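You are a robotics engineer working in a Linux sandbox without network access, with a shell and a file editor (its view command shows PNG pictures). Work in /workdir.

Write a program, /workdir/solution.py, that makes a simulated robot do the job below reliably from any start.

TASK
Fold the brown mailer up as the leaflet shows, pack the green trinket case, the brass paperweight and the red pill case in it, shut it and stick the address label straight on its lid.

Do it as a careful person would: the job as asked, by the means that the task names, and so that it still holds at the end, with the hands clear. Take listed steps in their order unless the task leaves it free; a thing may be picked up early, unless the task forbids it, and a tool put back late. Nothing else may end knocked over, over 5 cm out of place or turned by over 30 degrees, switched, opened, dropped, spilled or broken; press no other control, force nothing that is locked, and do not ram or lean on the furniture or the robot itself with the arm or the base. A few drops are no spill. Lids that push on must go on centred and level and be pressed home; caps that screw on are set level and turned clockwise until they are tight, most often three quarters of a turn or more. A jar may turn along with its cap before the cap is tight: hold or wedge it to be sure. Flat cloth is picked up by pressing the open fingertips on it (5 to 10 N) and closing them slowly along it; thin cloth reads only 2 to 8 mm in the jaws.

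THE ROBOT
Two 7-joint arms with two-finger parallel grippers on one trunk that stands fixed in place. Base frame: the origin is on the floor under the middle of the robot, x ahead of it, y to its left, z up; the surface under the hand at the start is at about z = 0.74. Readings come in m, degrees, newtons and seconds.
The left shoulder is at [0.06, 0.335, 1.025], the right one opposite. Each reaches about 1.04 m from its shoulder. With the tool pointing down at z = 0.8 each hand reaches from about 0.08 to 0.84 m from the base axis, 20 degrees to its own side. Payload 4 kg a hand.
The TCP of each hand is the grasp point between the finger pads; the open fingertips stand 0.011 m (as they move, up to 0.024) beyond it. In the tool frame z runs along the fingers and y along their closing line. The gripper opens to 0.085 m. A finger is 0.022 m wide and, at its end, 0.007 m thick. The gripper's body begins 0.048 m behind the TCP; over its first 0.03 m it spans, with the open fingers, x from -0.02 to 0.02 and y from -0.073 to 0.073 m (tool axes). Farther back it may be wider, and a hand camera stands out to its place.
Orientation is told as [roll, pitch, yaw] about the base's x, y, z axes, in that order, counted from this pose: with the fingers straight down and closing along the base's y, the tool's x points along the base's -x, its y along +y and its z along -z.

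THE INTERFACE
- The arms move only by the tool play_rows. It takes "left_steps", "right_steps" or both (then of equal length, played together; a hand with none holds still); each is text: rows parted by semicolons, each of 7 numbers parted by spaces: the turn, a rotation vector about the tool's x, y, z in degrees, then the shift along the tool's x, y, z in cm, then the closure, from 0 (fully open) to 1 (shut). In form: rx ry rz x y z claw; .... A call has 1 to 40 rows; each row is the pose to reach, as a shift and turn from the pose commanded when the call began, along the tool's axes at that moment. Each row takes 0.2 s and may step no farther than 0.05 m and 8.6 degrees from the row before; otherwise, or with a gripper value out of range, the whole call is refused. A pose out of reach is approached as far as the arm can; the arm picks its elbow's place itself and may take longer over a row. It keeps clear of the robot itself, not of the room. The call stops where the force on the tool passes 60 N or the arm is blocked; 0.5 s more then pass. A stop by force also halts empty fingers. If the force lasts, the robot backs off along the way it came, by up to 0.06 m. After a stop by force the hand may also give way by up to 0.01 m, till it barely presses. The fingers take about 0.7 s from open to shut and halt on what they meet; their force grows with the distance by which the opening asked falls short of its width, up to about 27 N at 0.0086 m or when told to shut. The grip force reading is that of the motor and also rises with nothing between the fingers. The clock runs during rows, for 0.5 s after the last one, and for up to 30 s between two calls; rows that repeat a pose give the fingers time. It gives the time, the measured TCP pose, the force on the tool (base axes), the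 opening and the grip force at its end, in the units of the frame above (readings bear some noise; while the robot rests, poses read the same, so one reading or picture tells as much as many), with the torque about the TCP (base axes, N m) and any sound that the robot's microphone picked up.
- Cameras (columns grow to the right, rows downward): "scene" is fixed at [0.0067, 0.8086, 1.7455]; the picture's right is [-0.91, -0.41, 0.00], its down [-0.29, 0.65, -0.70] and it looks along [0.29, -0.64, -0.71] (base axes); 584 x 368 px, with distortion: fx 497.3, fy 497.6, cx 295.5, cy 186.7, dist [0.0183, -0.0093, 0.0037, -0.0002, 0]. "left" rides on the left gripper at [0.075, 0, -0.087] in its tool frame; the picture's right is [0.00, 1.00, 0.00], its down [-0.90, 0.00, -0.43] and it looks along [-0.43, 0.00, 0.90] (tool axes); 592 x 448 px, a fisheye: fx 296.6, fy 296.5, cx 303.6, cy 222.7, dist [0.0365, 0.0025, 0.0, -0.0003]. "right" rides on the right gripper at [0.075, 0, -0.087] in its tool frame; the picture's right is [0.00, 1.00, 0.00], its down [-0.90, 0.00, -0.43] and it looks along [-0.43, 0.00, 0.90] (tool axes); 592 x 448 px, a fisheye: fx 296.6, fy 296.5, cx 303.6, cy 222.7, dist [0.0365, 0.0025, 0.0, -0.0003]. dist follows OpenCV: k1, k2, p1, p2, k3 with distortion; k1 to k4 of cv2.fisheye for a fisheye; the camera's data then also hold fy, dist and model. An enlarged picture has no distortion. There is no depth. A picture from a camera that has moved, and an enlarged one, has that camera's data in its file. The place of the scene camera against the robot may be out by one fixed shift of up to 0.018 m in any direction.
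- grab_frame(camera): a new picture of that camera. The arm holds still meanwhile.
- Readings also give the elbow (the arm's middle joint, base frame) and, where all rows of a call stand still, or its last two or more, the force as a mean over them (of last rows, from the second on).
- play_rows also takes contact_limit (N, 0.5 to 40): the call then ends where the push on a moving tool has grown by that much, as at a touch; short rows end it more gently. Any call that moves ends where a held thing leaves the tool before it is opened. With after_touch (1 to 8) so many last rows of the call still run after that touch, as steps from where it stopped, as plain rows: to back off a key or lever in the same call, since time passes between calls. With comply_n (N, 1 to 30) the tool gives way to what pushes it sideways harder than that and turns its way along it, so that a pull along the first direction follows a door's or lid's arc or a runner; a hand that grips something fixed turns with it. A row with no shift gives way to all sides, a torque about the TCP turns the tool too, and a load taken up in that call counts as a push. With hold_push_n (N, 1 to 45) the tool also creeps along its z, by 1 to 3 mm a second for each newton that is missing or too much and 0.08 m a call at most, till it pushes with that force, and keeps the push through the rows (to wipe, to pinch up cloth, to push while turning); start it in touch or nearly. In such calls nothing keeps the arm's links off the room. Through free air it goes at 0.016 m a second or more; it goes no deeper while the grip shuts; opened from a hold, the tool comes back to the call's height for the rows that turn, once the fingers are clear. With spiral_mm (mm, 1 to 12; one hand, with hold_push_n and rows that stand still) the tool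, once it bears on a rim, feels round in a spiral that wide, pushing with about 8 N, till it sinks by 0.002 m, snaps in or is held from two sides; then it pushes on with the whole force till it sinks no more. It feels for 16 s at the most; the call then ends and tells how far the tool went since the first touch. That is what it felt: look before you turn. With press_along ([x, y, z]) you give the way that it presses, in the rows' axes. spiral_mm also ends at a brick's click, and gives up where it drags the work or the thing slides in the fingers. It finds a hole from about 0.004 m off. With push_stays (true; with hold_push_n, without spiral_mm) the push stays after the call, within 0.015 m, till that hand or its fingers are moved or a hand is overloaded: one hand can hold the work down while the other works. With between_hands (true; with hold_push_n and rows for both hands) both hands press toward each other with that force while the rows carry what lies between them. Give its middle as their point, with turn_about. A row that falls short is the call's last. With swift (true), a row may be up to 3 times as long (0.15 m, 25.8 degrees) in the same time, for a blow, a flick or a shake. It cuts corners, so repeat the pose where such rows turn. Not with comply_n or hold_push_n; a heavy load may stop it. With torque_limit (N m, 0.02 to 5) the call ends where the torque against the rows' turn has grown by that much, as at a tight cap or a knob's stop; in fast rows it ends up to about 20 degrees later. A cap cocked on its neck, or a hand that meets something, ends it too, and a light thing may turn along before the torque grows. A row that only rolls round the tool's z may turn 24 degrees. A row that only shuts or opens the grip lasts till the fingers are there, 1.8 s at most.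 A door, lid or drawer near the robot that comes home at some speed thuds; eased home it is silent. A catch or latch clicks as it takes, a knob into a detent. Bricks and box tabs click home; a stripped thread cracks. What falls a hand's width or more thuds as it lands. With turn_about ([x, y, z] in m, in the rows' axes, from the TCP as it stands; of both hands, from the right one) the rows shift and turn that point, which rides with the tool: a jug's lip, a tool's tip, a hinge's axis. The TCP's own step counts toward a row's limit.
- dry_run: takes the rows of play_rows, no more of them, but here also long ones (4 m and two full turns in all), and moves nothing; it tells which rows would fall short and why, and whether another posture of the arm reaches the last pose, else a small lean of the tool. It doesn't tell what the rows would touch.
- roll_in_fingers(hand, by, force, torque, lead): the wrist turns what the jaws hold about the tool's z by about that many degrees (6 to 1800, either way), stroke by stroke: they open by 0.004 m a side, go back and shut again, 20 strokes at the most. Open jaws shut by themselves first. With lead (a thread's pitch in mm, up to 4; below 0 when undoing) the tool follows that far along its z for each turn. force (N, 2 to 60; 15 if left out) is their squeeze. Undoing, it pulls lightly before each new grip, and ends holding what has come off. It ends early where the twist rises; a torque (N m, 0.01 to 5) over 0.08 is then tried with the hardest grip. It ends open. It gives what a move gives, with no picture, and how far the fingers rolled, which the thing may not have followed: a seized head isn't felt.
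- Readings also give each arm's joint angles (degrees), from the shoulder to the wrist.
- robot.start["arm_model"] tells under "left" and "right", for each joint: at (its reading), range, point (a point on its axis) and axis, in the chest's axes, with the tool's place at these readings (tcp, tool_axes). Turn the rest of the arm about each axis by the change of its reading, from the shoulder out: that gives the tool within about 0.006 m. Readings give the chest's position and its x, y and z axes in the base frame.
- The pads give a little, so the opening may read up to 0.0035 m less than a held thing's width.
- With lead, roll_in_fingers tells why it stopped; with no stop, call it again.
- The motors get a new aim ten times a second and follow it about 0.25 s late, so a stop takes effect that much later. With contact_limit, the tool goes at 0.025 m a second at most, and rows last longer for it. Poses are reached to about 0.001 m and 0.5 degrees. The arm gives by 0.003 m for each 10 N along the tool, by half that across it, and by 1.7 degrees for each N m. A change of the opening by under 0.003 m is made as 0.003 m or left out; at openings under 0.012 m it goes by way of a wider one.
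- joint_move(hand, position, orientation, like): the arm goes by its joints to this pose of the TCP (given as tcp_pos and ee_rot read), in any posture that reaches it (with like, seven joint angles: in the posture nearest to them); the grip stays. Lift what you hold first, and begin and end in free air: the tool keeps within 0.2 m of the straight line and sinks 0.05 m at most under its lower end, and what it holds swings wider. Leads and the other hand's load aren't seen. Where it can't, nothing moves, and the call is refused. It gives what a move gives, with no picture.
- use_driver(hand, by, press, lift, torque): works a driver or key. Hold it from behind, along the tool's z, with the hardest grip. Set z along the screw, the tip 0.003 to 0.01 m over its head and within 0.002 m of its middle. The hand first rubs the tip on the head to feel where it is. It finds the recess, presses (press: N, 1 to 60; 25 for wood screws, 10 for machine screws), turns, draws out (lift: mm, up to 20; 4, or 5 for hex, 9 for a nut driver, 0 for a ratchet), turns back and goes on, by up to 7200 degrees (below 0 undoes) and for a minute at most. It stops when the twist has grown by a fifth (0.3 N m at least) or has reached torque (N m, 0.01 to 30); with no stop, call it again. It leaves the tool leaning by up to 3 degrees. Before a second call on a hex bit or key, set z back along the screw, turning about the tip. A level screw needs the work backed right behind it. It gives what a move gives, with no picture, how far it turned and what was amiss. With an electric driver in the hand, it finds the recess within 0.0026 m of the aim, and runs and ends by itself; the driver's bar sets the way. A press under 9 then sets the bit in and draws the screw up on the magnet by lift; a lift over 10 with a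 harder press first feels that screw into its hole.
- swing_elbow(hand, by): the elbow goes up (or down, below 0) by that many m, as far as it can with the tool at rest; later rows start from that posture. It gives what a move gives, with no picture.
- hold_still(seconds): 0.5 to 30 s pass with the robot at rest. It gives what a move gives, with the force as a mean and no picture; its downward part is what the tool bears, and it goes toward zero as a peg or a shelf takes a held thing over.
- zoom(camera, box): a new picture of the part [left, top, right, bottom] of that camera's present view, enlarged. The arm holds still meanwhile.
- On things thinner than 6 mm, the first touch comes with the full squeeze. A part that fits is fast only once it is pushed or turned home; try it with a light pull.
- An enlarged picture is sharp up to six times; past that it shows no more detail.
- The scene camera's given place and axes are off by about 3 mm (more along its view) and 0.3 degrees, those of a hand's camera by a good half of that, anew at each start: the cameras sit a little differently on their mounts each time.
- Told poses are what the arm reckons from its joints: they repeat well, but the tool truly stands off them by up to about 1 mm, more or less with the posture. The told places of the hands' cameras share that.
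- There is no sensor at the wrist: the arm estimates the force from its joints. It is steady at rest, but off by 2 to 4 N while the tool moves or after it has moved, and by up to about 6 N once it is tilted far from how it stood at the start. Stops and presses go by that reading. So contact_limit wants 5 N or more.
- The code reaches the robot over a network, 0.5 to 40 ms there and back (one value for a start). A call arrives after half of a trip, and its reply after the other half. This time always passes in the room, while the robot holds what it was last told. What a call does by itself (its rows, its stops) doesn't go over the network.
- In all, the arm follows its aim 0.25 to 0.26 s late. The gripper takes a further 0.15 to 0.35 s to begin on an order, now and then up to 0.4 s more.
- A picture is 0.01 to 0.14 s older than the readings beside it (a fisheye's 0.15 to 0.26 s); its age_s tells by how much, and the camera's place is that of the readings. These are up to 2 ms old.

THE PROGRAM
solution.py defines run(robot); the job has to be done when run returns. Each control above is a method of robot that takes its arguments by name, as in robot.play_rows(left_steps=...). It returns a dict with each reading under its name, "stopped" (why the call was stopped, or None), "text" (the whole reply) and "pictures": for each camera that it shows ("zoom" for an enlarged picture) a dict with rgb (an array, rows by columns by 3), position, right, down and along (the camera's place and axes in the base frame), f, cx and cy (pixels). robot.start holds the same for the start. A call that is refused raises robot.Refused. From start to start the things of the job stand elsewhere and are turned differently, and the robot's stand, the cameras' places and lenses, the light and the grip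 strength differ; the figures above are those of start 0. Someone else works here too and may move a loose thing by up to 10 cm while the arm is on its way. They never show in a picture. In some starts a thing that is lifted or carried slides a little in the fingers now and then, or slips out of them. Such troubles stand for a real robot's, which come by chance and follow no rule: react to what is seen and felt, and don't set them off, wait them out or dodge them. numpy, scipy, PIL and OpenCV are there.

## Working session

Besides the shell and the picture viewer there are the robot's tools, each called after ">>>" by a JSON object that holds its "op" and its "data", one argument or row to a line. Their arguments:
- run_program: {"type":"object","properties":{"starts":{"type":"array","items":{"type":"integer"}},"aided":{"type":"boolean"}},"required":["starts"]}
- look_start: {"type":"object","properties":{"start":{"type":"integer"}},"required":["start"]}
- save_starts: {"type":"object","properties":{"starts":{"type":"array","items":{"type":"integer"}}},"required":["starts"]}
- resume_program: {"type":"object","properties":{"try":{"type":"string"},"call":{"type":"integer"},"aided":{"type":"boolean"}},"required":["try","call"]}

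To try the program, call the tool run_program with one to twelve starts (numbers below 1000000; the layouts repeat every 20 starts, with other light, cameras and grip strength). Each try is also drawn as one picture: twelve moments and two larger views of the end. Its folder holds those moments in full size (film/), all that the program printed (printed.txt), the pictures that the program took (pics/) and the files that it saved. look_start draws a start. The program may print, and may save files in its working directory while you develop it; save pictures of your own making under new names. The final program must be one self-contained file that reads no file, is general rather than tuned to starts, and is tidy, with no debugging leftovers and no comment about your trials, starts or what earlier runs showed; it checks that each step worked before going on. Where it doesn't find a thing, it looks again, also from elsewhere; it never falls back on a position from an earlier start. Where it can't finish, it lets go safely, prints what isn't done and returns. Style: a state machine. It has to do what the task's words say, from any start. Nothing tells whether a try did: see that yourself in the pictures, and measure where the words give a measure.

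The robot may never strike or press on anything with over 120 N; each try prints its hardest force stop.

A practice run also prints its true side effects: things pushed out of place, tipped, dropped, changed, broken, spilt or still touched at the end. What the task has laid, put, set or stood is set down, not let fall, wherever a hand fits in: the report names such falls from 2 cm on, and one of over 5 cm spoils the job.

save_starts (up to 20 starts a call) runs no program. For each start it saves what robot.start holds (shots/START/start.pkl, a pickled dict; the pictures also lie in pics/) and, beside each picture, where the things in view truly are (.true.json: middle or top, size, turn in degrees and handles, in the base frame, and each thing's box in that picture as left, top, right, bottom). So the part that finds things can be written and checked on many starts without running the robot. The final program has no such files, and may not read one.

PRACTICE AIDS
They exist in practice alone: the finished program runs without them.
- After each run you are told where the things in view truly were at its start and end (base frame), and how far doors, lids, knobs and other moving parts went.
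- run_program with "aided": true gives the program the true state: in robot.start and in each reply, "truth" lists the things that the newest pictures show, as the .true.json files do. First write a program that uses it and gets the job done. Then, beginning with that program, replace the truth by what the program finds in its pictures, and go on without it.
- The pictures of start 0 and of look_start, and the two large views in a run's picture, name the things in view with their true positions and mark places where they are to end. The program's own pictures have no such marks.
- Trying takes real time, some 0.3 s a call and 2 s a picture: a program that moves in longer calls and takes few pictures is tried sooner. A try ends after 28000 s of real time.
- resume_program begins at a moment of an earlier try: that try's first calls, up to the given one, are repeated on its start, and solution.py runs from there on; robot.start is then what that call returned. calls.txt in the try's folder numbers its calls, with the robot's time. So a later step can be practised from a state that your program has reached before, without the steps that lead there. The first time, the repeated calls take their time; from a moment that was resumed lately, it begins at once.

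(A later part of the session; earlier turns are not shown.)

```bash
cd /workdir; cat dev/vision.py
```

```text
LENS_ERRORS = ("right", "down", "along", "pitch", "pan", "roll")


def hand_spheres(pose, elbow):
    """Balls (centre, radius) that together cover a hand and its forearm."""
    half, tip = max(pose.opening, 0.0) / 2, finger_reach(max(pose.opening, 0.0))
    balls = [(0, 0, -78, 40), (0, 0, -130, 48), (-44, 0, -102, 30),
             (80, 0, -97, 32), (58, -22, -160, 38), (58, 22, -160, 38)]
    for s in (-1, 1):
        balls += [(0, s * (half + 5), tip - d, 14) for d in (6, 18, 30)]
        balls += [(0, s * (half + 16), tip - 47, 20), (0, s * (half / 2 + 36), -55, 23),
                  (0, s * (half / 3 + 42), -76, 25)]
    balls += [(0, 0, -d, 50) for d in (180, 220, 265, WRIST_LENGTH)]
    balls = np.array(balls, float)
    centres = pose.tcp + balls[:, :3] @ pose.axes.T
    return np.vstack([centres, np.linspace(centres[-1], elbow, 8)]), np.concatenate([balls[:, 3], np.full(8, 55.0)])


class View:
    """A picture of a hand's fisheye camera, with the parts that the robot itself hides."""

    def __init__(self, hand, picture, spheres, lens):
        self.hand, self.lens = hand, lens
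        self.told_place = 1000 * np.array(picture["position"], float)
        self.told_axes = np.column_stack([unit(picture[k]) for k in ("right", "down", "along")])
        self.focal, self.middle = vec(picture["f"], picture["fy"]), vec(picture["cx"], picture["cy"])
        self.distortion = np.concatenate([np.array(picture["dist"][:4], float)[::-1], [1.0]])
        red, green, blue = cv2.split(np.log(cv2.GaussianBlur(np.asarray(picture["rgb"], np.float32), (0, 0), 0.8) + 4))
        self.colour = cv2.merge([red - green, green - blue, green])
        self.open = self.unhidden(*spheres)
        self.signs = {}

    def camera(self, lens=None):
        error = np.array([(lens or self.lens)[self.hand, k] for k in LENS_ERRORS])
        return self.told_place + self.told_axes @ error[:3], self.told_axes @ cv2.Rodrigues(np.radians(error[3:]))[0]

    def project(self, points, lens=None):
        place, axes = self.camera(lens)
        rays = (points - place) @ axes
        across = np.hypot(rays[..., 0], rays[..., 1]) + 1e-9
        angle = np.minimum(np.arctan2(across, rays[..., 2]), 1.9)
        bent = angle * np.polyval(self.distortion, angle ** 2)
        return self.middle + self.focal * rays[..., :2] * (bent / across)[..., None]

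    def unhidden(self, centres, radii):
        mask = np.zeros(self.colour.shape[:2], np.uint8)
        cv2.circle(mask, tuple(int(v) for v in self.middle), int(1.03 * self.focal[0]), 1, -1)
        place = self.camera()[0]
        for centre, radius in zip(centres, radii):
            distance = np.linalg.norm(centre - place)
            ray = (centre - place) / distance
            spread = math.asin(min(1.0, radius / distance))
            if distance > 1.15 * radius and math.acos(ray @ self.told_axes[:, 2]) - spread < 1.1:
                axes = aim(ray, self.told_axes[:, 0] + 0.01 * Z)
                rim = ray * math.cos(spread) + np.array(circle(math.sin(spread))) @ axes[:, :2].T
                cv2.fillPoly(mask, [np.int32(self.project(place + rim))], 0)
        return mask

    @staticmethod
    def sample(image, pixels):
        flat = np.asarray(pixels, np.float32).reshape(-1, 2)
        padded = np.resize(flat, (len(flat) // 1000 + 1, 1000, 2))
        values = cv2.remap(image, padded, None, cv2.INTER_LINEAR)
        return values.reshape(-1, *image.shape[2:])[:len(flat)].reshape(pixels.shape[:-1] + image.shape[2:])

    def outline(self, body, state):
        """The pixels that the body would cover."""
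        mask = np.zeros_like(self.open)
        rings = body.rings(state)
        pixels = np.int32(np.round(16 * self.project(np.vstack(rings))))
        for polygon in np.split(pixels, np.cumsum([len(r) for r in rings[:-1]])):
            cv2.fillPoly(mask, [polygon], 1, shift=4)
        return mask

    def learn_table(self, mailer=None):
        """Notes the table's colour, and from it what looks like card, paper or a thing to pack."""
        ground = np.stack(np.meshgrid(np.arange(385, 735, 8.0), np.arange(-640, 400, 8.0), [TABLE]), -1).reshape(-1, 3)
        pixels = self.project(ground)
        free = self.open
        if mailer is not None:
            free = free & (1 - cv2.dilate(self.outline(MAILER, mailer), np.ones((9, 9))))
        seen = self.sample(free, pixels) > 0
        if seen.sum() < 40:
            self.open[:] = 0
            seen[:] = True
        colour = self.colour - np.float32(np.median(self.sample(self.colour, pixels[seen]), 0))
        redness, yellowness, light = cv2.split(colour)
        tint = np.hypot(redness, yellowness - np.clip(yellowness, 0, 0.07))
        self.relative = colour
        self.signs = {"card": np.clip((yellowness - 0.5 * redness) / 0.065, -0.5, 1.6),
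                      "paper": np.clip((light - yellowness) / 0.7, -0.5, 1.6),
                      "item": np.clip(np.maximum(tint / 0.13, (light - 0.2) / 0.4), 0, 1.2)}
        return self


def outline_samples(view, body, state, only_seen=True):
    """The edge points of the body that lie on its outline in the view: owners, points, pixels and outward normals."""
    def pixels(points):
        return view.project(body.carry(state, points, body.owner))

    middle = pixels(body.points)
    along = pixels(body.points + body.tangents) - middle
    normal = along[:, ::-1] * (1, -1) / (np.linalg.norm(along, axis=1)[:, None] + 1e-9)
    normal *= np.sign(np.sum(normal * (pixels(body.points + np.cross(body.tangents, Z)) - middle), 1))[:, None]
    face = np.sign(np.sum(normal * (pixels(body.points + Z) - middle), 1))
    points = body.points + np.outer(face * body.thickness / 2, Z)
    edge = pixels(points)
    cover = view.outline(body, state)
    keep = np.linalg.norm(along, axis=1) > 0.25
    for start, step, covered in ((edge, 2, 0), (edge, 5, 0), (middle, -3, 1)):
        keep &= view.sample(cover, start + step * normal) == covered
        if only_seen:
            keep &= view.sample(view.open, start + 2 * step * normal) > 0
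    return body.owner[keep], points[keep], edge[keep], normal[keep]


def edge_offsets(view, sign, edge, normal, reach):
    """How far outward (pixels) the picture shows each edge; NaN where it shows none."""
    steps = np.arange(-reach - 3, reach + 4)
    beside = (normal[:, ::-1] * (1, -1))[:, None, None] * vec(-2, 0, 2)[:, None]
    grid = edge[:, None, None] + normal[:, None, None] * steps[:, None, None] + beside

    def sides(image):
        windows = np.lib.stride_tricks.sliding_window_view(view.sample(image, grid).mean(2), 7, axis=1)
        return windows[..., :3] @ vec(0.3, 0.35, 0.35), windows[..., 4:] @ vec(0.35, 0.35, 0.3)

    inside, outside = sides(view.signs[sign])
    drop = 0.55 * (inside - outside) + 0.75 * np.tanh(np.abs(np.subtract(*sides(view.relative[..., 2]))) / 0.25)
    usable = (inside > 0.25) & (inside > outside) & (view.sample(view.open, grid[:, 3:-3, 1]) > 0)
    merit = np.minimum(drop, 1.0) * usable * (1 - 0.4 * (steps[3:-3] / reach) ** 2) + 0.05 * drop
    best = np.clip(merit.argmax(1), 1, 2 * reach - 1)
    rows = np.arange(len(edge))
    before, peak, after = (drop[rows, best + k] for k in (-1, 0, 1))
    fine = np.clip((after - before) / np.maximum(2 * (2 * peak - before - after), 1e-3), -1, 1)
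    return np.where((peak > 0.4) & usable[rows, best], best - reach + fine, np.nan)


def fit(views, body, state, slack, reaches=(12, 8, 5, 4)):
    """Lays the body's outline on the edges in the views.

    `slack` tells for each free entry of the state, or of the cameras' errors, how far off it may be.
    Returns the new state, the share of the outline that matches, and how far off each entry may still be.
    """
    names, spread = list(slack), np.array(list(slack.values()), float)
    state = {**state, **views[0].lens}
    prior = np.array([state[n] for n in names])
    matched, doubt = 0.0, spread
    for reach in reaches:
        slopes, errors, total = [np.zeros((0, len(names)))], [np.zeros(0)], 0
        for view in views:
            owner, points, edge, normal = outline_samples(view, body, state)
            if len(edge) < 4:
                continue
            offset = edge_offsets(view, body.sign, edge, normal, reach)
            world = body.carry(state, points, owner)
            scale = np.hypot(0.7, 0.7 * view.focal[0] / np.linalg.norm(world - view.told_place, axis=1))
            base = view.project(world, state)
            columns = []
            for name in names:
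                nudged = {**state, name: state[name] + 0.1}
                moved = world if name in view.lens else body.carry(nudged, points, owner)
                columns.append(np.sum((view.project(moved, nudged) - base) * normal, 1) / 0.1)
            found = np.isfinite(offset)
            slopes.append((np.column_stack(columns) / scale[:, None])[found])
            errors.append(((offset + np.sum((edge - base) * normal, 1)) / scale)[found])
            total += len(edge)
        slopes, errors = np.vstack(slopes), np.concatenate(errors)
        now = np.array([state[n] for n in names])
        step = np.zeros(len(names))
        for width in (reach, reach / 2, reach / 4, 1.0):
            weight = 0.25 / (1 + ((errors - slopes @ step) / max(width, 1.0)) ** 2)
            information = slopes.T @ (slopes * weight[:, None]) + np.diag(spread ** -2)
            step = np.linalg.solve(information, slopes.T @ (weight * errors) + (prior - now) / spread ** 2)
        state.update(zip(names, (now + step).tolist()))
        views[0].lens.update({n: state[n] for n in names if n in views[0].lens})
        matched = np.sum(np.abs(errors - slopes @ step) < 2) / max(total, 12)
        doubt = np.sqrt(np.diag(np.linalg.inv(information)))
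    return {n: v for n, v in state.items() if n not in views[0].lens}, matched, dict(zip(names, doubt))


class Map:
    """A level plane at a height over the table, cut into square cells."""

    def __init__(self, low, high, cell, height=0.0):
        self.low, self.cell = np.array(low, float), cell
        xs, ys = (np.arange(a, b, cell, dtype=float) for a, b in zip(low, high))
        self.points = np.stack(np.meshgrid(xs, ys, [TABLE + height]), -1)[:, :, 0]

    def read(self, view, image):
        return view.sample(image, view.project(self.points))

    def merged(self, views, sign):
        """The mean of a sign over the views that show each cell, and which cells are shown at all."""
        seen = [self.read(v, v.open) for v in views]
        total = sum(self.read(v, v.signs[sign]) * s for v, s in zip(views, seen))
        return np.float32(total / np.maximum(sum(seen), 1)), sum(seen) > 0

    def place(self, cell):
        return self.low + self.cell * np.asarray(cell, float)

    def footprint(self, body, x, y, yaw):
        cells = [np.int32(np.round((ring[:, :2] - self.low) / self.cell)) for ring in body.rings(body.lying(x, y, yaw))]
        return cv2.fillPoly(np.zeros(self.points.shape[:2], np.uint8), cells, 1)

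    def match(self, image, body, yaws, band):
        """Where the flat body stands out most from a band around it."""
        size = int((np.linalg.norm(body.points, axis=1).max() + band) / self.cell) + 2
        kernel = cv2.getStructuringElement(cv2.MORPH_ELLIPSE, (2 * round(band / self.cell) + 1,) * 2)
        padded = cv2.copyMakeBorder(image, *[size] * 4, cv2.BORDER_CONSTANT)
        best = (-np.inf,)
        for yaw in yaws:
            mask = np.zeros((2 * size + 1,) * 2, np.float32)
            for ring in body.rings(body.lying(0, 0, yaw)):
                cv2.fillPoly(mask, [np.int32(np.round(ring[:, :2] / self.cell + size))], 1)
            inner, outer = mask - cv2.erode(mask, kernel), cv2.dilate(mask, kernel) - mask
            template = inner / inner.sum() - outer / outer.sum()
            _, score, _, cell = cv2.minMaxLoc(cv2.matchTemplate(padded, template, cv2.TM_CCORR))
            best = max(best, (score, *self.place(cell), yaw))
        return best[1:]


PLACE = {"x": 12.0, "y": 12.0, "yaw": 6.0}
SAG = {"z": 3.0, "pitch": 8.0, "roll": 8.0}


def find_blank(views):
    plane = Map((130, -640), (950, 560), 4)
    image, seen = plane.merged(views, "card")
    x, y, yaw = plane.match(np.float32(np.where(seen, np.clip(image, 0, 1), 0.3)), MAILER, range(-180, 180, 4), 14)
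    state, matched, _ = fit(views, MAILER, MAILER.lying(x, y, yaw), PLACE)
    return state if matched > 0.6 else None


def swept(views, state, creases):
    """The state in which the creases, turned alike, cover the most card and the least of anything else."""
    gains = [np.float32((2 * np.clip(v.signs["card"], 0, 1) - 1) * v.open) for v in views]

    def merit(trial):
        covered = sum(cv2.sumElems(cv2.bitwise_and(g, g, mask=v.outline(MAILER, trial)))[0]
                      for v, g in zip(views, gains))
        return covered - 3 * abs(trial[creases[0]] - state[creases[0]])

    lowest = 0 if "wall" in creases[0] else -60
    return max([state] + [{**state, **dict.fromkeys(creases, float(a))} for a in range(lowest, 125, 5)], key=merit)


def shifted(views, state, reach, step):
    """The place nearby at which the mailer's outline agrees best with the views."""
    shifts = np.stack(np.meshgrid(*[np.arange(-reach, reach + 1, step, dtype=float)] * 2, [0.0]), -1).reshape(-1, 3)
    best = (-np.inf, 0.0, 0.0, 0.0)
    probes = []
    for view in views:
        owner, points, edge, normal = (v[::3] for v in outline_samples(view, MAILER, state, False))
        if len(edge):
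            distance = np.linalg.norm(MAILER.carry(state, points, owner) - view.told_place, axis=1)
            gap = normal * (0.6 * step * view.focal[0] / distance)[:, None]
            probes.append((view, owner, points, gap, np.float32(np.clip(view.signs["card"], 0, 1))))
    for yaw in state["yaw"] + np.arange(-reach, reach + 1, step) / 3:
        score = np.zeros(len(shifts))
        for view, owner, points, gap, card in probes:
            pixels = view.project(MAILER.carry({**state, "yaw": yaw}, points, owner) + shifts[:, None])
            seen = view.sample(view.open, pixels - gap) * view.sample(view.open, pixels + gap)
            score += np.sum(seen * (view.sample(card, pixels - gap) - view.sample(card, pixels + gap)), 1)
        best = max(best, (score.max(), *shifts[score.argmax(), :2], yaw))
    return {**state, "x": state["x"] + best[1], "y": state["y"] + best[2], "yaw": best[3]}


def track_mailer(views, state, unsure):
    """Follows the mailer from its last state; `unsure` lists the groups of creases that may have changed much."""
    best = None, 0.0
    for searches in ((), ((24, 8),), ((120, 15), (16, 8))):
        guess = state
        for reach, step in searches:
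            guess = shifted(views, guess, reach, step)
        for creases in unsure:
            guess = swept(views, guess, creases)
        bent = {n: 4.0 for n in MAILER.creases if guess[n] % 90}
        guess, matched, doubt = fit(views, MAILER, guess, {**PLACE, **bent})
        if matched > best[1] and max(doubt[n] for n in PLACE) < 2:
            best = guess, matched
        if best[1] > 0.8:
            break
    return best


def find_label(views, low=(220, -60), high=(780, 560)):
    """The label that waits on its dispenser, with its free end toward the robot."""
    plane = Map(low, high, 3, LABEL_HEIGHT)
    found = []
    for view in views:
        image, seen = plane.merged([view], "paper")
        image = cv2.morphologyEx(np.clip(image, 0, 1), cv2.MORPH_CLOSE, np.ones((3, 3)))
        x, y, yaw = plane.match(np.float32(np.where(seen, image, 0.4)), LABEL, range(-170, -5, 6), 9)
        state, matched, doubt = fit([view], LABEL, LABEL.lying(x, y, yaw, LABEL_HEIGHT), PLACE, (6, 4, 4))
        if matched > 0.7 and max(doubt.values()) < 2.5:
            found.append((doubt["yaw"] / matched ** 2, state))
    return min(found, key=lambda f: f[0])[1] if found else None


def find_table_edge(views):
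    plane = Map((150, -560), (450, 380), 3)
    steps = []
    for view in views:
        warmth = plane.read(view, view.relative[..., 0] + view.relative[..., 1])
        seen = plane.read(view, view.open) > 0
        step = np.clip(warmth[:, 3:] - warmth[:, :-3], -0.3, 0.3)
        steps.append(np.where(seen[:, 3:] & seen[:, :-3], step, 0))
    profile = np.vstack(steps).mean(0)
    return plane.place((profile.argmax() + 1.5, 0))[0] if profile.max() > 0.04 else None


def find_leaflet(views, dispenser):
    """Points of the table that the white leaflet stands on or hides."""
    plane = Map((560, -640), (960, 560), 8)
    points = []
    for view in views:
        white = (plane.read(view, view.signs["paper"]) > 0.7) & (plane.read(view, view.open) > 0)
        white &= np.linalg.norm(plane.points - dispenser, axis=2) > 130
        count, parts, sizes, _ = cv2.connectedComponentsWithStats(np.uint8(white))
        large = [i for i in range(1, count) if sizes[i, cv2.CC_STAT_AREA] * plane.cell ** 2 > 5000]
        points.append(plane.points[np.isin(parts, large)])
    return np.vstack(points)


def outlines(mask, cell):
    """The outline of each patch of the mask; a patch as large as two or three items is cut apart at its waists."""
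    waist, disc = 18 / cell, cv2.getStructuringElement(cv2.MORPH_ELLIPSE, (7, 7))
    for contour in cv2.findContours(mask, cv2.RETR_EXTERNAL, cv2.CHAIN_APPROX_NONE)[0]:
        pieces = []
        if 2900 < cv2.contourArea(contour) * cell ** 2 < 9000:
            patch = cv2.morphologyEx(cv2.drawContours(np.zeros_like(mask), [contour], 0, 1, -1), cv2.MORPH_CLOSE, disc)
            count, cores = cv2.connectedComponents(np.uint8(cv2.distanceTransform(patch, cv2.DIST_L2, 5) > waist))
            for core in range(1, count):
                piece = patch & (cv2.distanceTransform(np.uint8(cores != core), cv2.DIST_L2, 5) <= waist)
                pieces += cv2.findContours(piece, cv2.RETR_EXTERNAL, cv2.CHAIN_APPROX_NONE)[0]
        yield from pieces if len(pieces) > 1 else [contour]


def find_blobs(view, plane):
    """Small things that stand out from table and card, each with the name that its colour tells, if any."""
    mask = cv2.morphologyEx(np.uint8(plane.read(view, view.signs["item"]) > 0.7), cv2.MORPH_CLOSE, np.ones((3, 3)))
    colour, seen = plane.read(view, view.relative), plane.read(view, view.open) > 0
    paper = plane.read(view, view.signs["paper"])
    blobs = []
    for contour in outlines(mask, plane.cell):
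        hull = cv2.convexHull(contour)
        centre, sides, angle = cv2.minAreaRect(hull)
        width, length = sorted((np.array(sides) + 0.8) * plane.cell)
        if not (30 < width < 68 and length < 100 and cv2.contourArea(contour) > 0.6 * cv2.contourArea(hull)):
            continue
        inside = cv2.fillConvexPoly(np.zeros_like(mask), hull, 1)
        rim, around = (cv2.dilate(inside, np.ones((size, size))) > inside for size in (3, 13))
        if not seen[rim].all() or np.mean(paper[around] > 0.7) > 0.25:
            continue
        redness, yellowness, light = np.median(colour[(inside & mask) > 0], 0)
        if length > 68 and redness < -0.12 and (yellowness > 0 or length > 1.55 * width):
            name = GREEN
        elif redness > 0.05 and yellowness < 0.09:
            name = RED
        elif yellowness > 0.14 and redness < 0.06 and width < 50:
            name = BRASS
        elif light > 0.1 and 36 < width < 54 and length < 64:
            name = None
        else:
            continue
        blobs.append((name, Frame((*plane.place(centre), TABLE), angle + 90 * (sides[0] > sides[1]))))
    return blobs


def find_items(views, known, wanted):
    """The things to pack that the views show whole.

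    One that glares is told by where it was last, or by being the only round one of the `wanted` that is still missing.
    """
    plane = Map((220, -760), (860, 200), 1.5, ITEM_HEIGHT / 2)
    blobs = [(np.linalg.norm(place.origin - view.told_place), name, place)
             for view in views for name, place in find_blobs(view, plane)]
    blobs.sort(key=lambda blob: -blob[0])
    found = {name: place for _, name, place in blobs if name}
    for _, name, place in blobs:
        if name is None:
            near = [n for n, p in {**known, **found}.items() if np.linalg.norm(p.origin - place.origin) < 25]
            names = near or [n for n in (BRASS, RED) if n in wanted and n not in found]
            name = names[0] if len(names) == 1 and GREEN not in names else None
        if name:
            found[name] = place
    return found


def find_inside(view, box, name, packed):
    """Where the item lies in the open box, beside the `packed` ones; places are in the box's own frame.

    The pill case is carried in over the paperweight, so it is also sought on top of that, by its colour.
    """
    for below, enough in ((0.0, 0.7), (ITEM_HEIGHT, 0.45))[:2 if name == RED else 1]:
        plane = Map(box.origin[:2] - 130, box.origin[:2] + 130, 2, below + ITEM_HEIGHT)
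        image = np.clip(plane.read(view, view.signs["item"]), 0, 1)
        image *= clearance(box, [INSIDE], plane.points).reshape(image.shape) < 0
        if below:
            redness, yellowness, _ = cv2.split(plane.read(view, view.relative))
            image *= (redness > 0.05) & (yellowness < 0.09)
        else:
            for other, place in packed.items():
                taken = plane.footprint(ITEM_BODY[other], *box.point(place.origin)[:2], box.yaw + place.yaw)
                image[cv2.dilate(taken, np.ones((5, 5))) > 0] *= 0.4
        x, y, yaw = plane.match(image, ITEM_BODY[name], range(0, 180, 10 if name == GREEN else 180), 10)
        if image[plane.footprint(ITEM_BODY[name], x, y, yaw) > 0].mean() > enough:
            return Frame(box.local(vec(x, y, TABLE + below)), yaw - box.yaw)
    return None
```

```bash
cd /workdir; cat dev/job.py | sed -n 1,480p
```

```text
SETTING_TIME = 5.0
PALM_TILT = 42.0
WALL_MIDDLE = 99.4
POSTURE = vec(-10, 28, -45, 83, 20, 80, 143)
LEVEL_POSTURE = vec(-55, 80, -55, 133, 48, -35, 125)
# For each item: where it is set down, the hand's tilt there, and how far it is then pushed sideways.
PACKING = {GREEN: ((-32, 10), 12, -22), BRASS: ((30, -14), 2, 27), RED: ((9, 21), 22, 0)}
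ATTEMPTS = 6


class Trouble(Exception):
    """A step did not come off; `back_to` names an earlier state whose work has to be done again."""

    def __init__(self, text, back_to=None):
        super().__init__(text)
        self.back_to = back_to


class Job:
    def __init__(self, robot):
        self.robot, self.arms = robot, Arms(robot)
        self.lens = {(hand, k): 0.0 for hand in HANDS for k in LENS_ERRORS}
        self.mailer = self.table = self.holder = self.held = self.label_hold = self.presser = None
        self.box = Frame((470, 0, TABLE), -90)
        self.items, self.lost, self.packed, self.clicks = {}, {}, {}, {}
        self.unsure, self.places, self.seen = [], [], []

    # Moving

    def world_move(self, paths, speed=150.0, **options):
        halted = self.arms.go(paths, speed, **options)
        if halted:
            raise Trouble("a move ended early (%s)" % halted)

    def move(self, paths, speed=150.0, **options):
        self.world_move({h: [self.box.pose(q) for q in (p if isinstance(p, list) else [p])] for h, p in paths.items()},
                        speed, **options)

    def world_travel(self, goals, speed=240.0, **options):
        self.world_move({h: self.arms.detour(h, goal) for h, goal in goals.items()}, speed, **options)
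        for hand in goals:
            if np.linalg.norm(self.arms.lag(hand)) > 4 and np.linalg.norm(self.arms.force(hand)) < 6:
                self.arms.resync(hand)

    def travel(self, goals, speed=240.0):
        self.world_travel({h: self.box.pose(goal) for h, goal in goals.items()}, speed)

    def now(self, hand):
        return self.box.local_pose(self.arms.command[hand])

    @staticmethod
    def ready(side):
        return Pose(vec(side * 185, -25, 140), leaning(side, 25, -Y - 0.4 * side * X))

    @staticmethod
    def lookout(side):
        return Pose(vec(side * 215, -35, 215), turn(X, 18) @ leaning(side, 32, -Y - 0.45 * side * X))

    def stand_by(self, pose=None):
        self.travel({hand: (pose or self.ready)(side) for side, hand in HAND_OF.items()})

    def withdraw(self):
        """Takes both hands up out of whatever they were doing; only the label stays in the fingers."""
        self.holder = None
        for side, hand in HAND_OF.items():
            pose, now = self.arms.command[hand], self.arms.measured(hand)
            keeps = self.label_hold and self.label_hold[0] == side
            now = now.opened(0 if keeps else min(FULL_OPEN, max(pose.opening, now.opening + 12)))
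            if now.tip[2] < TABLE + 250:
                self.arms.go({hand: [now.moved(2 * Z), now.moved(2 * Z), now.back(70).moved(5 * Z)]}, 90)
        for side, hand in HAND_OF.items():
            pose = self.arms.command[hand]
            high = pose.moved(max(0.0, TABLE + 270 - pose.tip[2]) * Z - 20 * side * Y)
            self.arms.go({hand: self.arms.detour(hand, high)}, 160)

    def untwist(self, limit):
        """Gives an arm whose joints are far from the usual posture that posture again, high above the table."""
        for side, hand in HAND_OF.items():
            if np.abs(np.array(self.arms.reading[hand + "_joint angles"]) - POSTURE).max() < limit:
                continue
            for x, y in ((470, 270), (480, 320), (530, 290)):
                high, pose = vec(x, -side * y, TABLE + 330), self.arms.command[hand]
                if self.mailer:
                    self.arms.go({hand: self.arms.detour(hand, Pose(high, pose.axes, pose.opening))}, 200)
                if self.arms.jump(hand, Pose(high, TOOL_DOWN), POSTURE):
                    break

    # Looking

    def views(self, hands=HANDS):
        self.arms.wait(0.5)
        balls = [hand_spheres(self.arms.measured(h), 1000 * np.array(self.arms.reading[h + "_elbow"])) for h in HANDS]
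        spheres = [np.concatenate(v) for v in zip(*balls)]
        return [View(h, self.robot.grab_frame(camera=h)["pictures"][h], spheres, self.lens).learn_table(self.mailer)
                for h in hands]

    def expect(self, angles):
        """Notes where creases ought to be now; the next look tries them at every angle."""
        for creases, angle in angles.items():
            creases = creases if isinstance(creases, tuple) else (creases,)
            self.mailer.update(dict.fromkeys(creases, float(angle)))
            if creases not in self.unsure:
                self.unsure.append(creases)

    def look(self):
        """Finds the mailer again and returns how far it has moved."""
        self.seen = self.views()
        state, matched = track_mailer(self.seen, self.mailer, self.unsure)
        if matched < 0.5:
            raise Trouble("the mailer is not in sight")
        before, self.mailer, self.box, self.unsure = self.box, state, frame_of(state), []
        return max(np.linalg.norm(self.box.origin - before.origin), 2 * abs(self.box.yaw - before.yaw))

    def watch(self, tolerance=12.0):
        if self.look() > tolerance:
            raise Trouble("the mailer has moved")

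    def approach(self, goals):
        self.travel(goals)
        self.watch(20)

    def require(self, crease, least, back_to=None):
        if self.mailer[crease] < least:
            raise Trouble("the %s stands at %.0f degrees" % (crease, self.mailer[crease]), back_to)

    def look_from_above(self, x, spread, height, inward=0.0, middle=-40.0):
        self.world_travel({hand: Pose(vec(x, middle - side * spread, TABLE + height),
                                      turn(Z, -side * inward) @ TOOL_DOWN, FULL_OPEN)
                           for side, hand in HAND_OF.items()})
        return self.views()

    def survey(self):
        self.untwist(100)
        views = self.look_from_above(430, 220, 340, 10)
        blank = find_blank(views)
        if blank is None:
            views += self.look_from_above(520, 260, 330, 40)
            blank = find_blank(views)
        if blank is None:
            raise Trouble("the flat mailer is not in sight")
        for inward in (10, 95):
            views += self.look_from_above(min(max(blank["x"] + 90, 470), 610), 185, 200, inward, blank["y"])
        errors = {name: 2.5 if name[1] in LENS_ERRORS[:3] else 0.3 for name in self.lens}
        self.lens.update(dict.fromkeys(self.lens, 0.0))
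        blank, matched, _ = fit([v.learn_table(blank) for v in views], MAILER, blank, {**PLACE, **errors})
        label, edge = find_label(views[:2] + views[-2:]), find_table_edge(views)
        if matched < 0.8 or label is None:
            raise Trouble("the mailer and the label are not both in sight")
        self.mailer, self.box = blank, frame_of(blank)
        self.table = Table(200.0 if edge is None else edge, frame_of(label),
                           find_leaflet(views, frame_of(label).point(0, 60, 0)))
        self.items = find_items(views, {}, ITEM_SIZE)

    def sight_items(self):
        """Notes the items that the right hand sees on the table, and returns them."""
        wanted = [n for n in ITEM_SIZE if n not in self.items and n not in self.packed]
        found = find_items(self.views(["right"]), {**self.lost, **self.items}, wanted)
        found = {n: p for n, p in found.items()
                 if n not in self.packed and clearance(self.box, [INSIDE], p.origin)[0] > 0}
        self.items.update(found)
        self.lost = {n: p for n, p in self.lost.items() if n not in found}
        return found

    def seek_item(self, name):
        """Looks for the item from more and more places, first where it was last."""
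        if name in self.items:
            self.lost[name] = self.items.pop(name)
        spots = [vec(x, y, TABLE + 300) for x, y in ((500, -400), (620, -250), (430, -520), (560, -560), (430, -250))]
        if name in self.lost:
            spots = [self.lost[name].origin + shift for shift in (vec(25, 0, 130), vec(60, -70, 210))] + spots
        for spot in spots:
            self.world_travel({"right": self.roomy(oriented("right", spot, -Z, 20, 70))})
            if name in self.sight_items():
                return
        raise Trouble("the %s is not in sight" % name)

    def look_inside(self, name):
        """Looks down into the box, and notes the item as packed if it lies there."""
        self.travel({"right": Pose(vec(20, -20, 135), leaning(1, 8), 60)})
        self.look()
        place = find_inside(self.seen[1], self.box, name, {n: p for n, p in self.packed.items() if n != name})
        if place:
            self.packed[name] = place
            self.lost.pop(name, None)
        self.travel({"right": self.ready(1).opened(60)})

    def roomy(self, pose):
        """The pose, raised where it would be too near the shoulder, the mailer or the leaflet."""
        pose = pose.moved(X * min(0.0, 690 - pose.tip[0]))
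        if self.mailer["back wall"] > 30 and clearance(self.box, [(-230, -100, 230, 190)], pose.tip)[0] < 0:
            pose = pose.moved(Z * max(0.0, TABLE + 260 - pose.tip[2]))
        while np.linalg.norm(wrist_offset("right", pose)) < NEAREST_WRIST:
            pose = pose.moved(10 * X)
        return pose

    # Items

    def others(self, name):
        return {n: place for n, place in self.items.items() if n != name}

    def pick(self, name, tilts):
        """Takes the item; returns the frame that it lay in and the hand's tilt."""
        width, card = ITEM_SIZE[name][0], np.vstack(MAILER.rings(self.mailer))
        if name not in self.items:
            self.seek_item(name)
        for _ in range(4):
            aimed = self.items[name]
            if name == GREEN:
                for other, place in self.others(name).items():
                    if room_for_fingers(name, aimed, other, place) < -2:
                        self.set_aside(other)
            frame, tilt = self.table.grip_frame(name, aimed, self.others(name), card[card[:, 2] > TABLE + 12], tilts)
            above = frame.pose(item_grip(tilt)).opened(min(FULL_OPEN, width + 34)).moved(70 * Z + 12 * frame.axes[:, 1])
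            self.world_travel({"right": above})
            if name not in self.sight_items():
                self.seek_item(name)
            found = self.items[name]
            if np.linalg.norm(found.origin - aimed.origin) < 12:
                break
        else:
            raise Trouble("the %s keeps moving" % name)
        if np.linalg.norm(self.arms.command["right"].tip - above.tip) > 10:
            self.world_travel({"right": above})
        frame = Frame(found.origin, frame.yaw + (wrap(found.yaw - frame.yaw, 180) if name == GREEN else 0))
        grip = frame.pose(item_grip(tilt))
        self.world_move({"right": grip.opened(width + 20).moved(20 * Z)})
        self.world_move({"right": grip.opened(width + 20)}, 40, contact_limit=14)
        self.world_move({"right": [grip.opened(width - 12)] * 3})
        self.check_grip(name)
        self.held = name, frame.pose(item_grip(tilt))
        return frame, tilt

    def holds(self, name):
        return abs(self.arms.width("right") - ITEM_SIZE[name][0] + 2) < 6

    def check_grip(self, name):
        if not self.holds(name):
            raise Trouble("the %s is not in the fingers" % name)

    def set_down(self, name, pose):
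        """Lowers the item to `pose`, or till it meets something, and lets go of it; returns the opened hand."""
        width = ITEM_SIZE[name][0]
        self.check_grip(name)
        if self.arms.go({"right": pose.opened(width - 12).moved(-1 * Z)}, 40, carrying=True, contact_limit=10):
            pose = self.arms.command["right"]
        self.held = None
        self.world_move({"right": [pose.opened(width + 6)] * 2})
        return pose.opened(width + 6)

    def put_back(self):
        """Returns the item in the right hand to where it lay, or notes where it was lost."""
        (name, grip), pose = self.held, self.arms.command["right"]
        self.held, grip = None, grip.opened(pose.opening)
        self.items.pop(name, None)
        self.lost[name] = Frame((*pose.tip[:2], TABLE), 0)
        if not self.holds(name):
            return
        if clearance(self.box, [(-190, -110, 190, 110)], pose.tip)[0] < 0:
            over = pose.moved((TABLE + 82 - pose.tip[2]) * Z)
            self.world_move({"right": [over, over.moved(self.box.point(265, -25, 82) - over.tip)]}, 120, carrying=True)
        self.lost[name] = Frame((*grip.tip[:2], TABLE), 0)
        self.world_travel({"right": grip.moved(28 * Z)}, 180, carrying=True)
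        self.world_move({"right": grip.moved(7 * Z)}, 100, carrying=True)
        self.set_down(name, grip)

    def set_aside(self, name):
        frame, tilt = self.pick(name, (0, -12, 12))
        spot = self.table.parking(frame, self.others(name).values(), self.places)
        home = spot - SHOULDER["right"]
        place = Frame(spot, math.degrees(math.atan2(home[1], home[0])) - 115)
        held = item_grip(tilt).opened(ITEM_SIZE[name][0] - 12)
        self.world_move({"right": frame.pose(held).moved(28 * Z)}, 120, carrying=True)
        self.world_travel({"right": place.pose(held).moved(28 * Z)}, 180, carrying=True)
        self.world_move({"right": place.pose(held).moved(7 * Z)}, 100, carrying=True)
        self.world_move({"right": self.set_down(name, place.pose(held)).moved(75 * Z)})
        self.items[name] = place

    def clear_items(self):
        """Sets aside the items that lie where the mailer is going to be."""
        waiting = [n for n in ITEM_SIZE if n not in self.packed]
        for name in waiting:
            if name not in self.items:
                self.seek_item(name)
        for name in sorted(waiting, key=lambda n: self.items[n].origin[1]):
            if room_for_items(self.places, self.items[name].origin)[0] < 42:
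                self.world_travel({"left": Pose(vec(480, 260, TABLE + 270), turn(Z, 15) @ TOOL_DOWN)})
                self.set_aside(name)

    # Holding the mailer

    def press_down(self, hand, spot, force):
        self.move({hand: spot.moved(4 * Z)}, 160)
        self.move({hand: spot.moved(-(2.5 + force / 2.1) * Z)}, 25)
        self.watch(8)

    def hold_floor(self, side):
        if self.holder != side:
            self.leave_floor()
            spot = touching(vec(side * 28, -12, CARD / 2), Z, leaning(side, 12))
            self.approach({HAND_OF[side]: spot.moved(95 * Z), HAND_OF[-side]: self.ready(-side)})
            self.press_down(HAND_OF[side], spot, 20)
            self.holder = side

    def leave_floor(self):
        if self.holder:
            side, self.holder = self.holder, None
            spot = self.now(HAND_OF[side])
            self.move({HAND_OF[side]: [Pose(vec(*spot.tip[:2], 100), spot.axes), self.ready(side)]}, 200)

    def carry_along(self, goal, poses):
        """Moves the hands as if they were fixed to the mailer while it goes to `goal`."""
        self.world_move({h: [f.pose(p) for f in between(self.box, goal, 4)[1:]] for h, p in poses.items()}, 80, spin=20)
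        self.mailer.update(x=goal.origin[0], y=goal.origin[1], yaw=goal.yaw)
        self.box = goal

    def slide_flat(self, goal):
        """Two shut fingers in opposite inner corners of the outline take the blank along between them."""
        def corners(gap, height):
            return {hand: Pose(vec(side * (163.5 + gap), side * (65 + gap), height),
                               turn(X, 3 * side - 3) @ aim(-Z, -side * X))
                    for side, hand in HAND_OF.items()}

        self.approach(corners(5, 110))
        self.move(corners(5, 30))
        self.watch(8)
        self.move(corners(5, 5), 80)
        self.move(corners(5, 0), 13)
        self.move(corners(0.8, 0), 30)
        self.carry_along(goal, corners(0.8, 0))
        self.move({h: [p, p.moved(110 * Z)] for h, p in corners(5, 2).items()})

    def slide_raised(self, goal):
        """The right hand takes the mailer along by its front wall."""
        grip = Pose(vec(28, -HALF_DEPTH, 36), aim(-Z, -X), 34)
        self.leave_floor()
        self.approach({"right": grip.moved(85 * Z), "left": self.ready(-1).moved(vec(-45, 0, 50))})
        self.move({"right": [grip, grip.opened(0), grip.opened(0)]}, 120)
        if not 0.8 < self.arms.width("right") < 6:
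            raise Trouble("the front wall is not in the fingers")
        self.carry_along(goal, {"right": grip.opened(0), "left": self.now("left")})
        self.move({"right": [grip, grip, grip.moved(85 * Z)]}, 120)

    def make_room(self, stage):
        places = [self.box]
        for later in list(STAGES)[list(STAGES).index(stage):]:
            places.append(self.table.workplace(places[-1], later))
            if places[-1] is None:
                raise Trouble("there is no room to work in")
        self.places = between(self.box, places[1], 4) + places[2:]
        self.clear_items()
        for _ in range(3):
            if np.linalg.norm(places[1].origin - self.box.origin) < 9 and abs(wrap(places[1].yaw - self.box.yaw)) < 3:
                return
            if self.mailer["front wall"] < 8:
                self.slide_flat(places[1])
            elif self.mailer["front wall"] > 75:
                self.slide_raised(places[1])
            else:
                return
            self.look()
        raise Trouble("the mailer does not slide")

    # Folding

    def lift_edge(self, hand, hinge, outward, length, axes, bites, angle, brace=0.0):
        """Presses an upright finger against the edge of a flat panel and carries the edge up by friction.

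        `bites` tells how far the finger is sent into the edge at the start and at the end of the way.
        """
        def at(degrees, gap, lift=0.0):
            out, up = length * cos(degrees) + 7 + gap, (length - 4) * sin(degrees) - 2.2 + lift
            return Pose(hinge + outward * out + Z * up, axes)

        self.move({hand: at(0, 7, 6)}, 180)
        self.move({hand: at(0, 7)}, 11)
        holder = HANDS[hand == "left"]
        held = self.now(holder)
        self.move({hand: at(0, -bites[0]), holder: held.moved(brace * outward)}, 35)
        more = np.clip(0.6 * bites[0] - self.arms.lag(hand) @ self.box.axes @ outward, 0, 4)
        shares = np.linspace(0 if more > 1 else 1 / 6, 1, 6)
        self.move({hand: [at(angle * k, -np.interp(k, (0, 1), bites) - more) for k in shares]}, 100)
        self.move({hand: [at(0, 8, length * sin(angle) - 2), at(0, 30, 77)], holder: held}, 120)

    def set_crease(self, paths):
        """Holds a crease folded too far, since card springs back."""
        self.move(paths, 50)
        self.arms.wait(SETTING_TIME + 1)

    def front_wall(self):
        spot = Pose(vec(8, 50, CARD), leaning(-1, 12, Y))
        edge, upright = aim(-Z, -X), leaning(1, 0)
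        self.travel({"left": Pose(vec(-110, 60, 150), aim(-Z, X)), "right": Pose(vec(130, -100, 150), aim(-Z, -X - Y))})
        self.approach({"left": spot.moved(80 * Z), "right": Pose(vec(22, -140, 90), edge)})
        self.press_down("left", spot, 30)
        if self.mailer["front wall"] < 15:
            self.expect({"front wall": 24})
            self.lift_edge("right", vec(22, -HALF_DEPTH, 0), -Y, WALL, edge, (12, 10), 62, 4)
            self.watch()
            self.require("front wall", 15)

        def at(angle, radius, lean):
            foot, up, out = wall_axes(-1, angle)
            return touching(foot + 35 * X + up * radius, out, leaning(1, lean))

        carry = [Pose(vec(35, -HALF_DEPTH - WALL * cos(a) - 12, WALL * sin(a) - 14), upright) for a in (20, 35, 50, 65)]
        self.expect({"front wall": 92, "left front ear": -35, "right front ear": -35})
        self.move({"right": [Pose(vec(35, -135, 30), upright), Pose(vec(35, -130, 5), upright)] + carry
                   + [at(90, 42, 10), at(115, 46, 20), at(137, 49, 20)]}, 110)
        self.set_crease({"right": at(158, 48, 20).moved(-9 * Z)})
        self.move({"right": [at(137, 49, 20), at(110, 46, 20), at(75, 46, 20),
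                             Pose(vec(150, -110, 110), upright), self.ready(1)]}, 160)
        self.move({"left": [spot.moved(25 * Z), Pose(vec(-60, 70, 110), leaning(-1, 15, X + Y))]}, 160)
        self.travel({"left": self.ready(-1)})
        self.look()
        self.require("front wall", 80)

    def lift_wing(self):
        """Raises the lid's right wing, which is the handle for the back wall."""
        if self.mailer["right wing"] > 20 or self.mailer["back wall"] > 15:
            return
        spot = touching(vec(-10, WING_MIDDLE - 15, CARD / 2), Z, leaning(-1, 30))
        self.approach({"left": spot.moved(75 * Z), "right": Pose(vec(175, WING_MIDDLE, 80), leaning(1, 0))})
        self.press_down("left", spot, 20)
        self.expect({"right wing": 32})
        self.lift_edge("right", vec(WING_HINGE, WING_MIDDLE, 0), X, WING_END - WING_HINGE, leaning(1, 0), (8, 4), 65)
        self.move({"left": spot.moved(90 * Z)}, 160)
        self.look()
        self.require("right wing", 18)

    def back_wall(self):
        spot = touching(vec(-83, -18, CARD / 2), Z, leaning(-1, 45))
        foot, start = wall_axes(1, 0)[0], self.mailer["back wall"]

        def holding(angle, bend, opening=0.0):
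            grip = vec(WING_HINGE + 29 * cos(bend), WING_MIDDLE + 1, CARD / 2 + 29 * sin(bend))
            return Pose(grip, leaning(1, 90 - bend, Y), opening).turned(foot, X, angle)

        def rising(*angles):
            return [holding(a, 40 - 0.45 * a) for a in angles if a > start]

        wide = holding(start, 40 - 0.45 * start, 32)
        self.approach({"left": spot.moved(80 * Z), "right": wide.back(65)})
        self.press_down("left", spot, 22)
        self.move({"right": [wide, wide.opened(0), wide.opened(0)]}, 100)
        if not 0.8 < self.arms.width("right") < 6:
            raise Trouble("the wing is not in the fingers")
        self.expect({"back wall": 86, "lid": 0, "right wing": 0, "left back ear": -25, "right back ear": -25})
        self.move({"right": rising(20, 40, 60, 80, 104)}, 110)
        clear = spot.moved(5 * Z).back(115)
        self.move({"left": [spot.moved(5 * Z), clear]}, 180)

        def at(angle, press=0.0):
            foot, up, out = wall_axes(1, angle)
            return touching(foot - 10 * X - 6 * Y + up * 47, out, leaning(-1, 15, Z), press)

        above = at(137).moved(vec(0, 10, 90))
        self.move({"right": rising(120, 137),
                   "left": [Pose(vec(-165, 20, 120), leaning(-1, 35, Z - Y)),
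                            Pose(vec(-150, 50, 140), leaning(-1, 25, Z))]}, 110)
        self.move({"left": [above, at(137, -6)]}, 160)
        self.set_crease({"left": at(159).moved(-11 * Z), "right": holding(152, -28)})
        self.move({"left": [at(137, -3), above], "right": [holding(137, -22)]}, 120)
        self.move({"left": Pose(vec(-175, 40, 130), leaning(-1, 30, Z))}, 200)
        free = holding(90, -3, 20)
        easing = [holding(120, -12), holding(104, -6), holding(90, -3)]
        self.move({"right": easing + [free, free, free.back(45), free.back(75)],
                   "left": [Pose(vec(-175, 10, 110), leaning(-1, 35, Z - Y)), self.ready(-1)]}, 140)
        self.travel({"right": self.ready(1).moved(25 * X)})
        self.look()
        self.require("back wall", 77)

    def fold_ear(self, side, end):
        """The finger sinks all the way, so that its drag keeps the wall upright."""
        hand = HAND_OF[side]
        foot, up, out = wall_axes(end, 90)

        def at(angle, height, press=0.0):
            along = side * X * cos(angle) - out * sin(angle)
```

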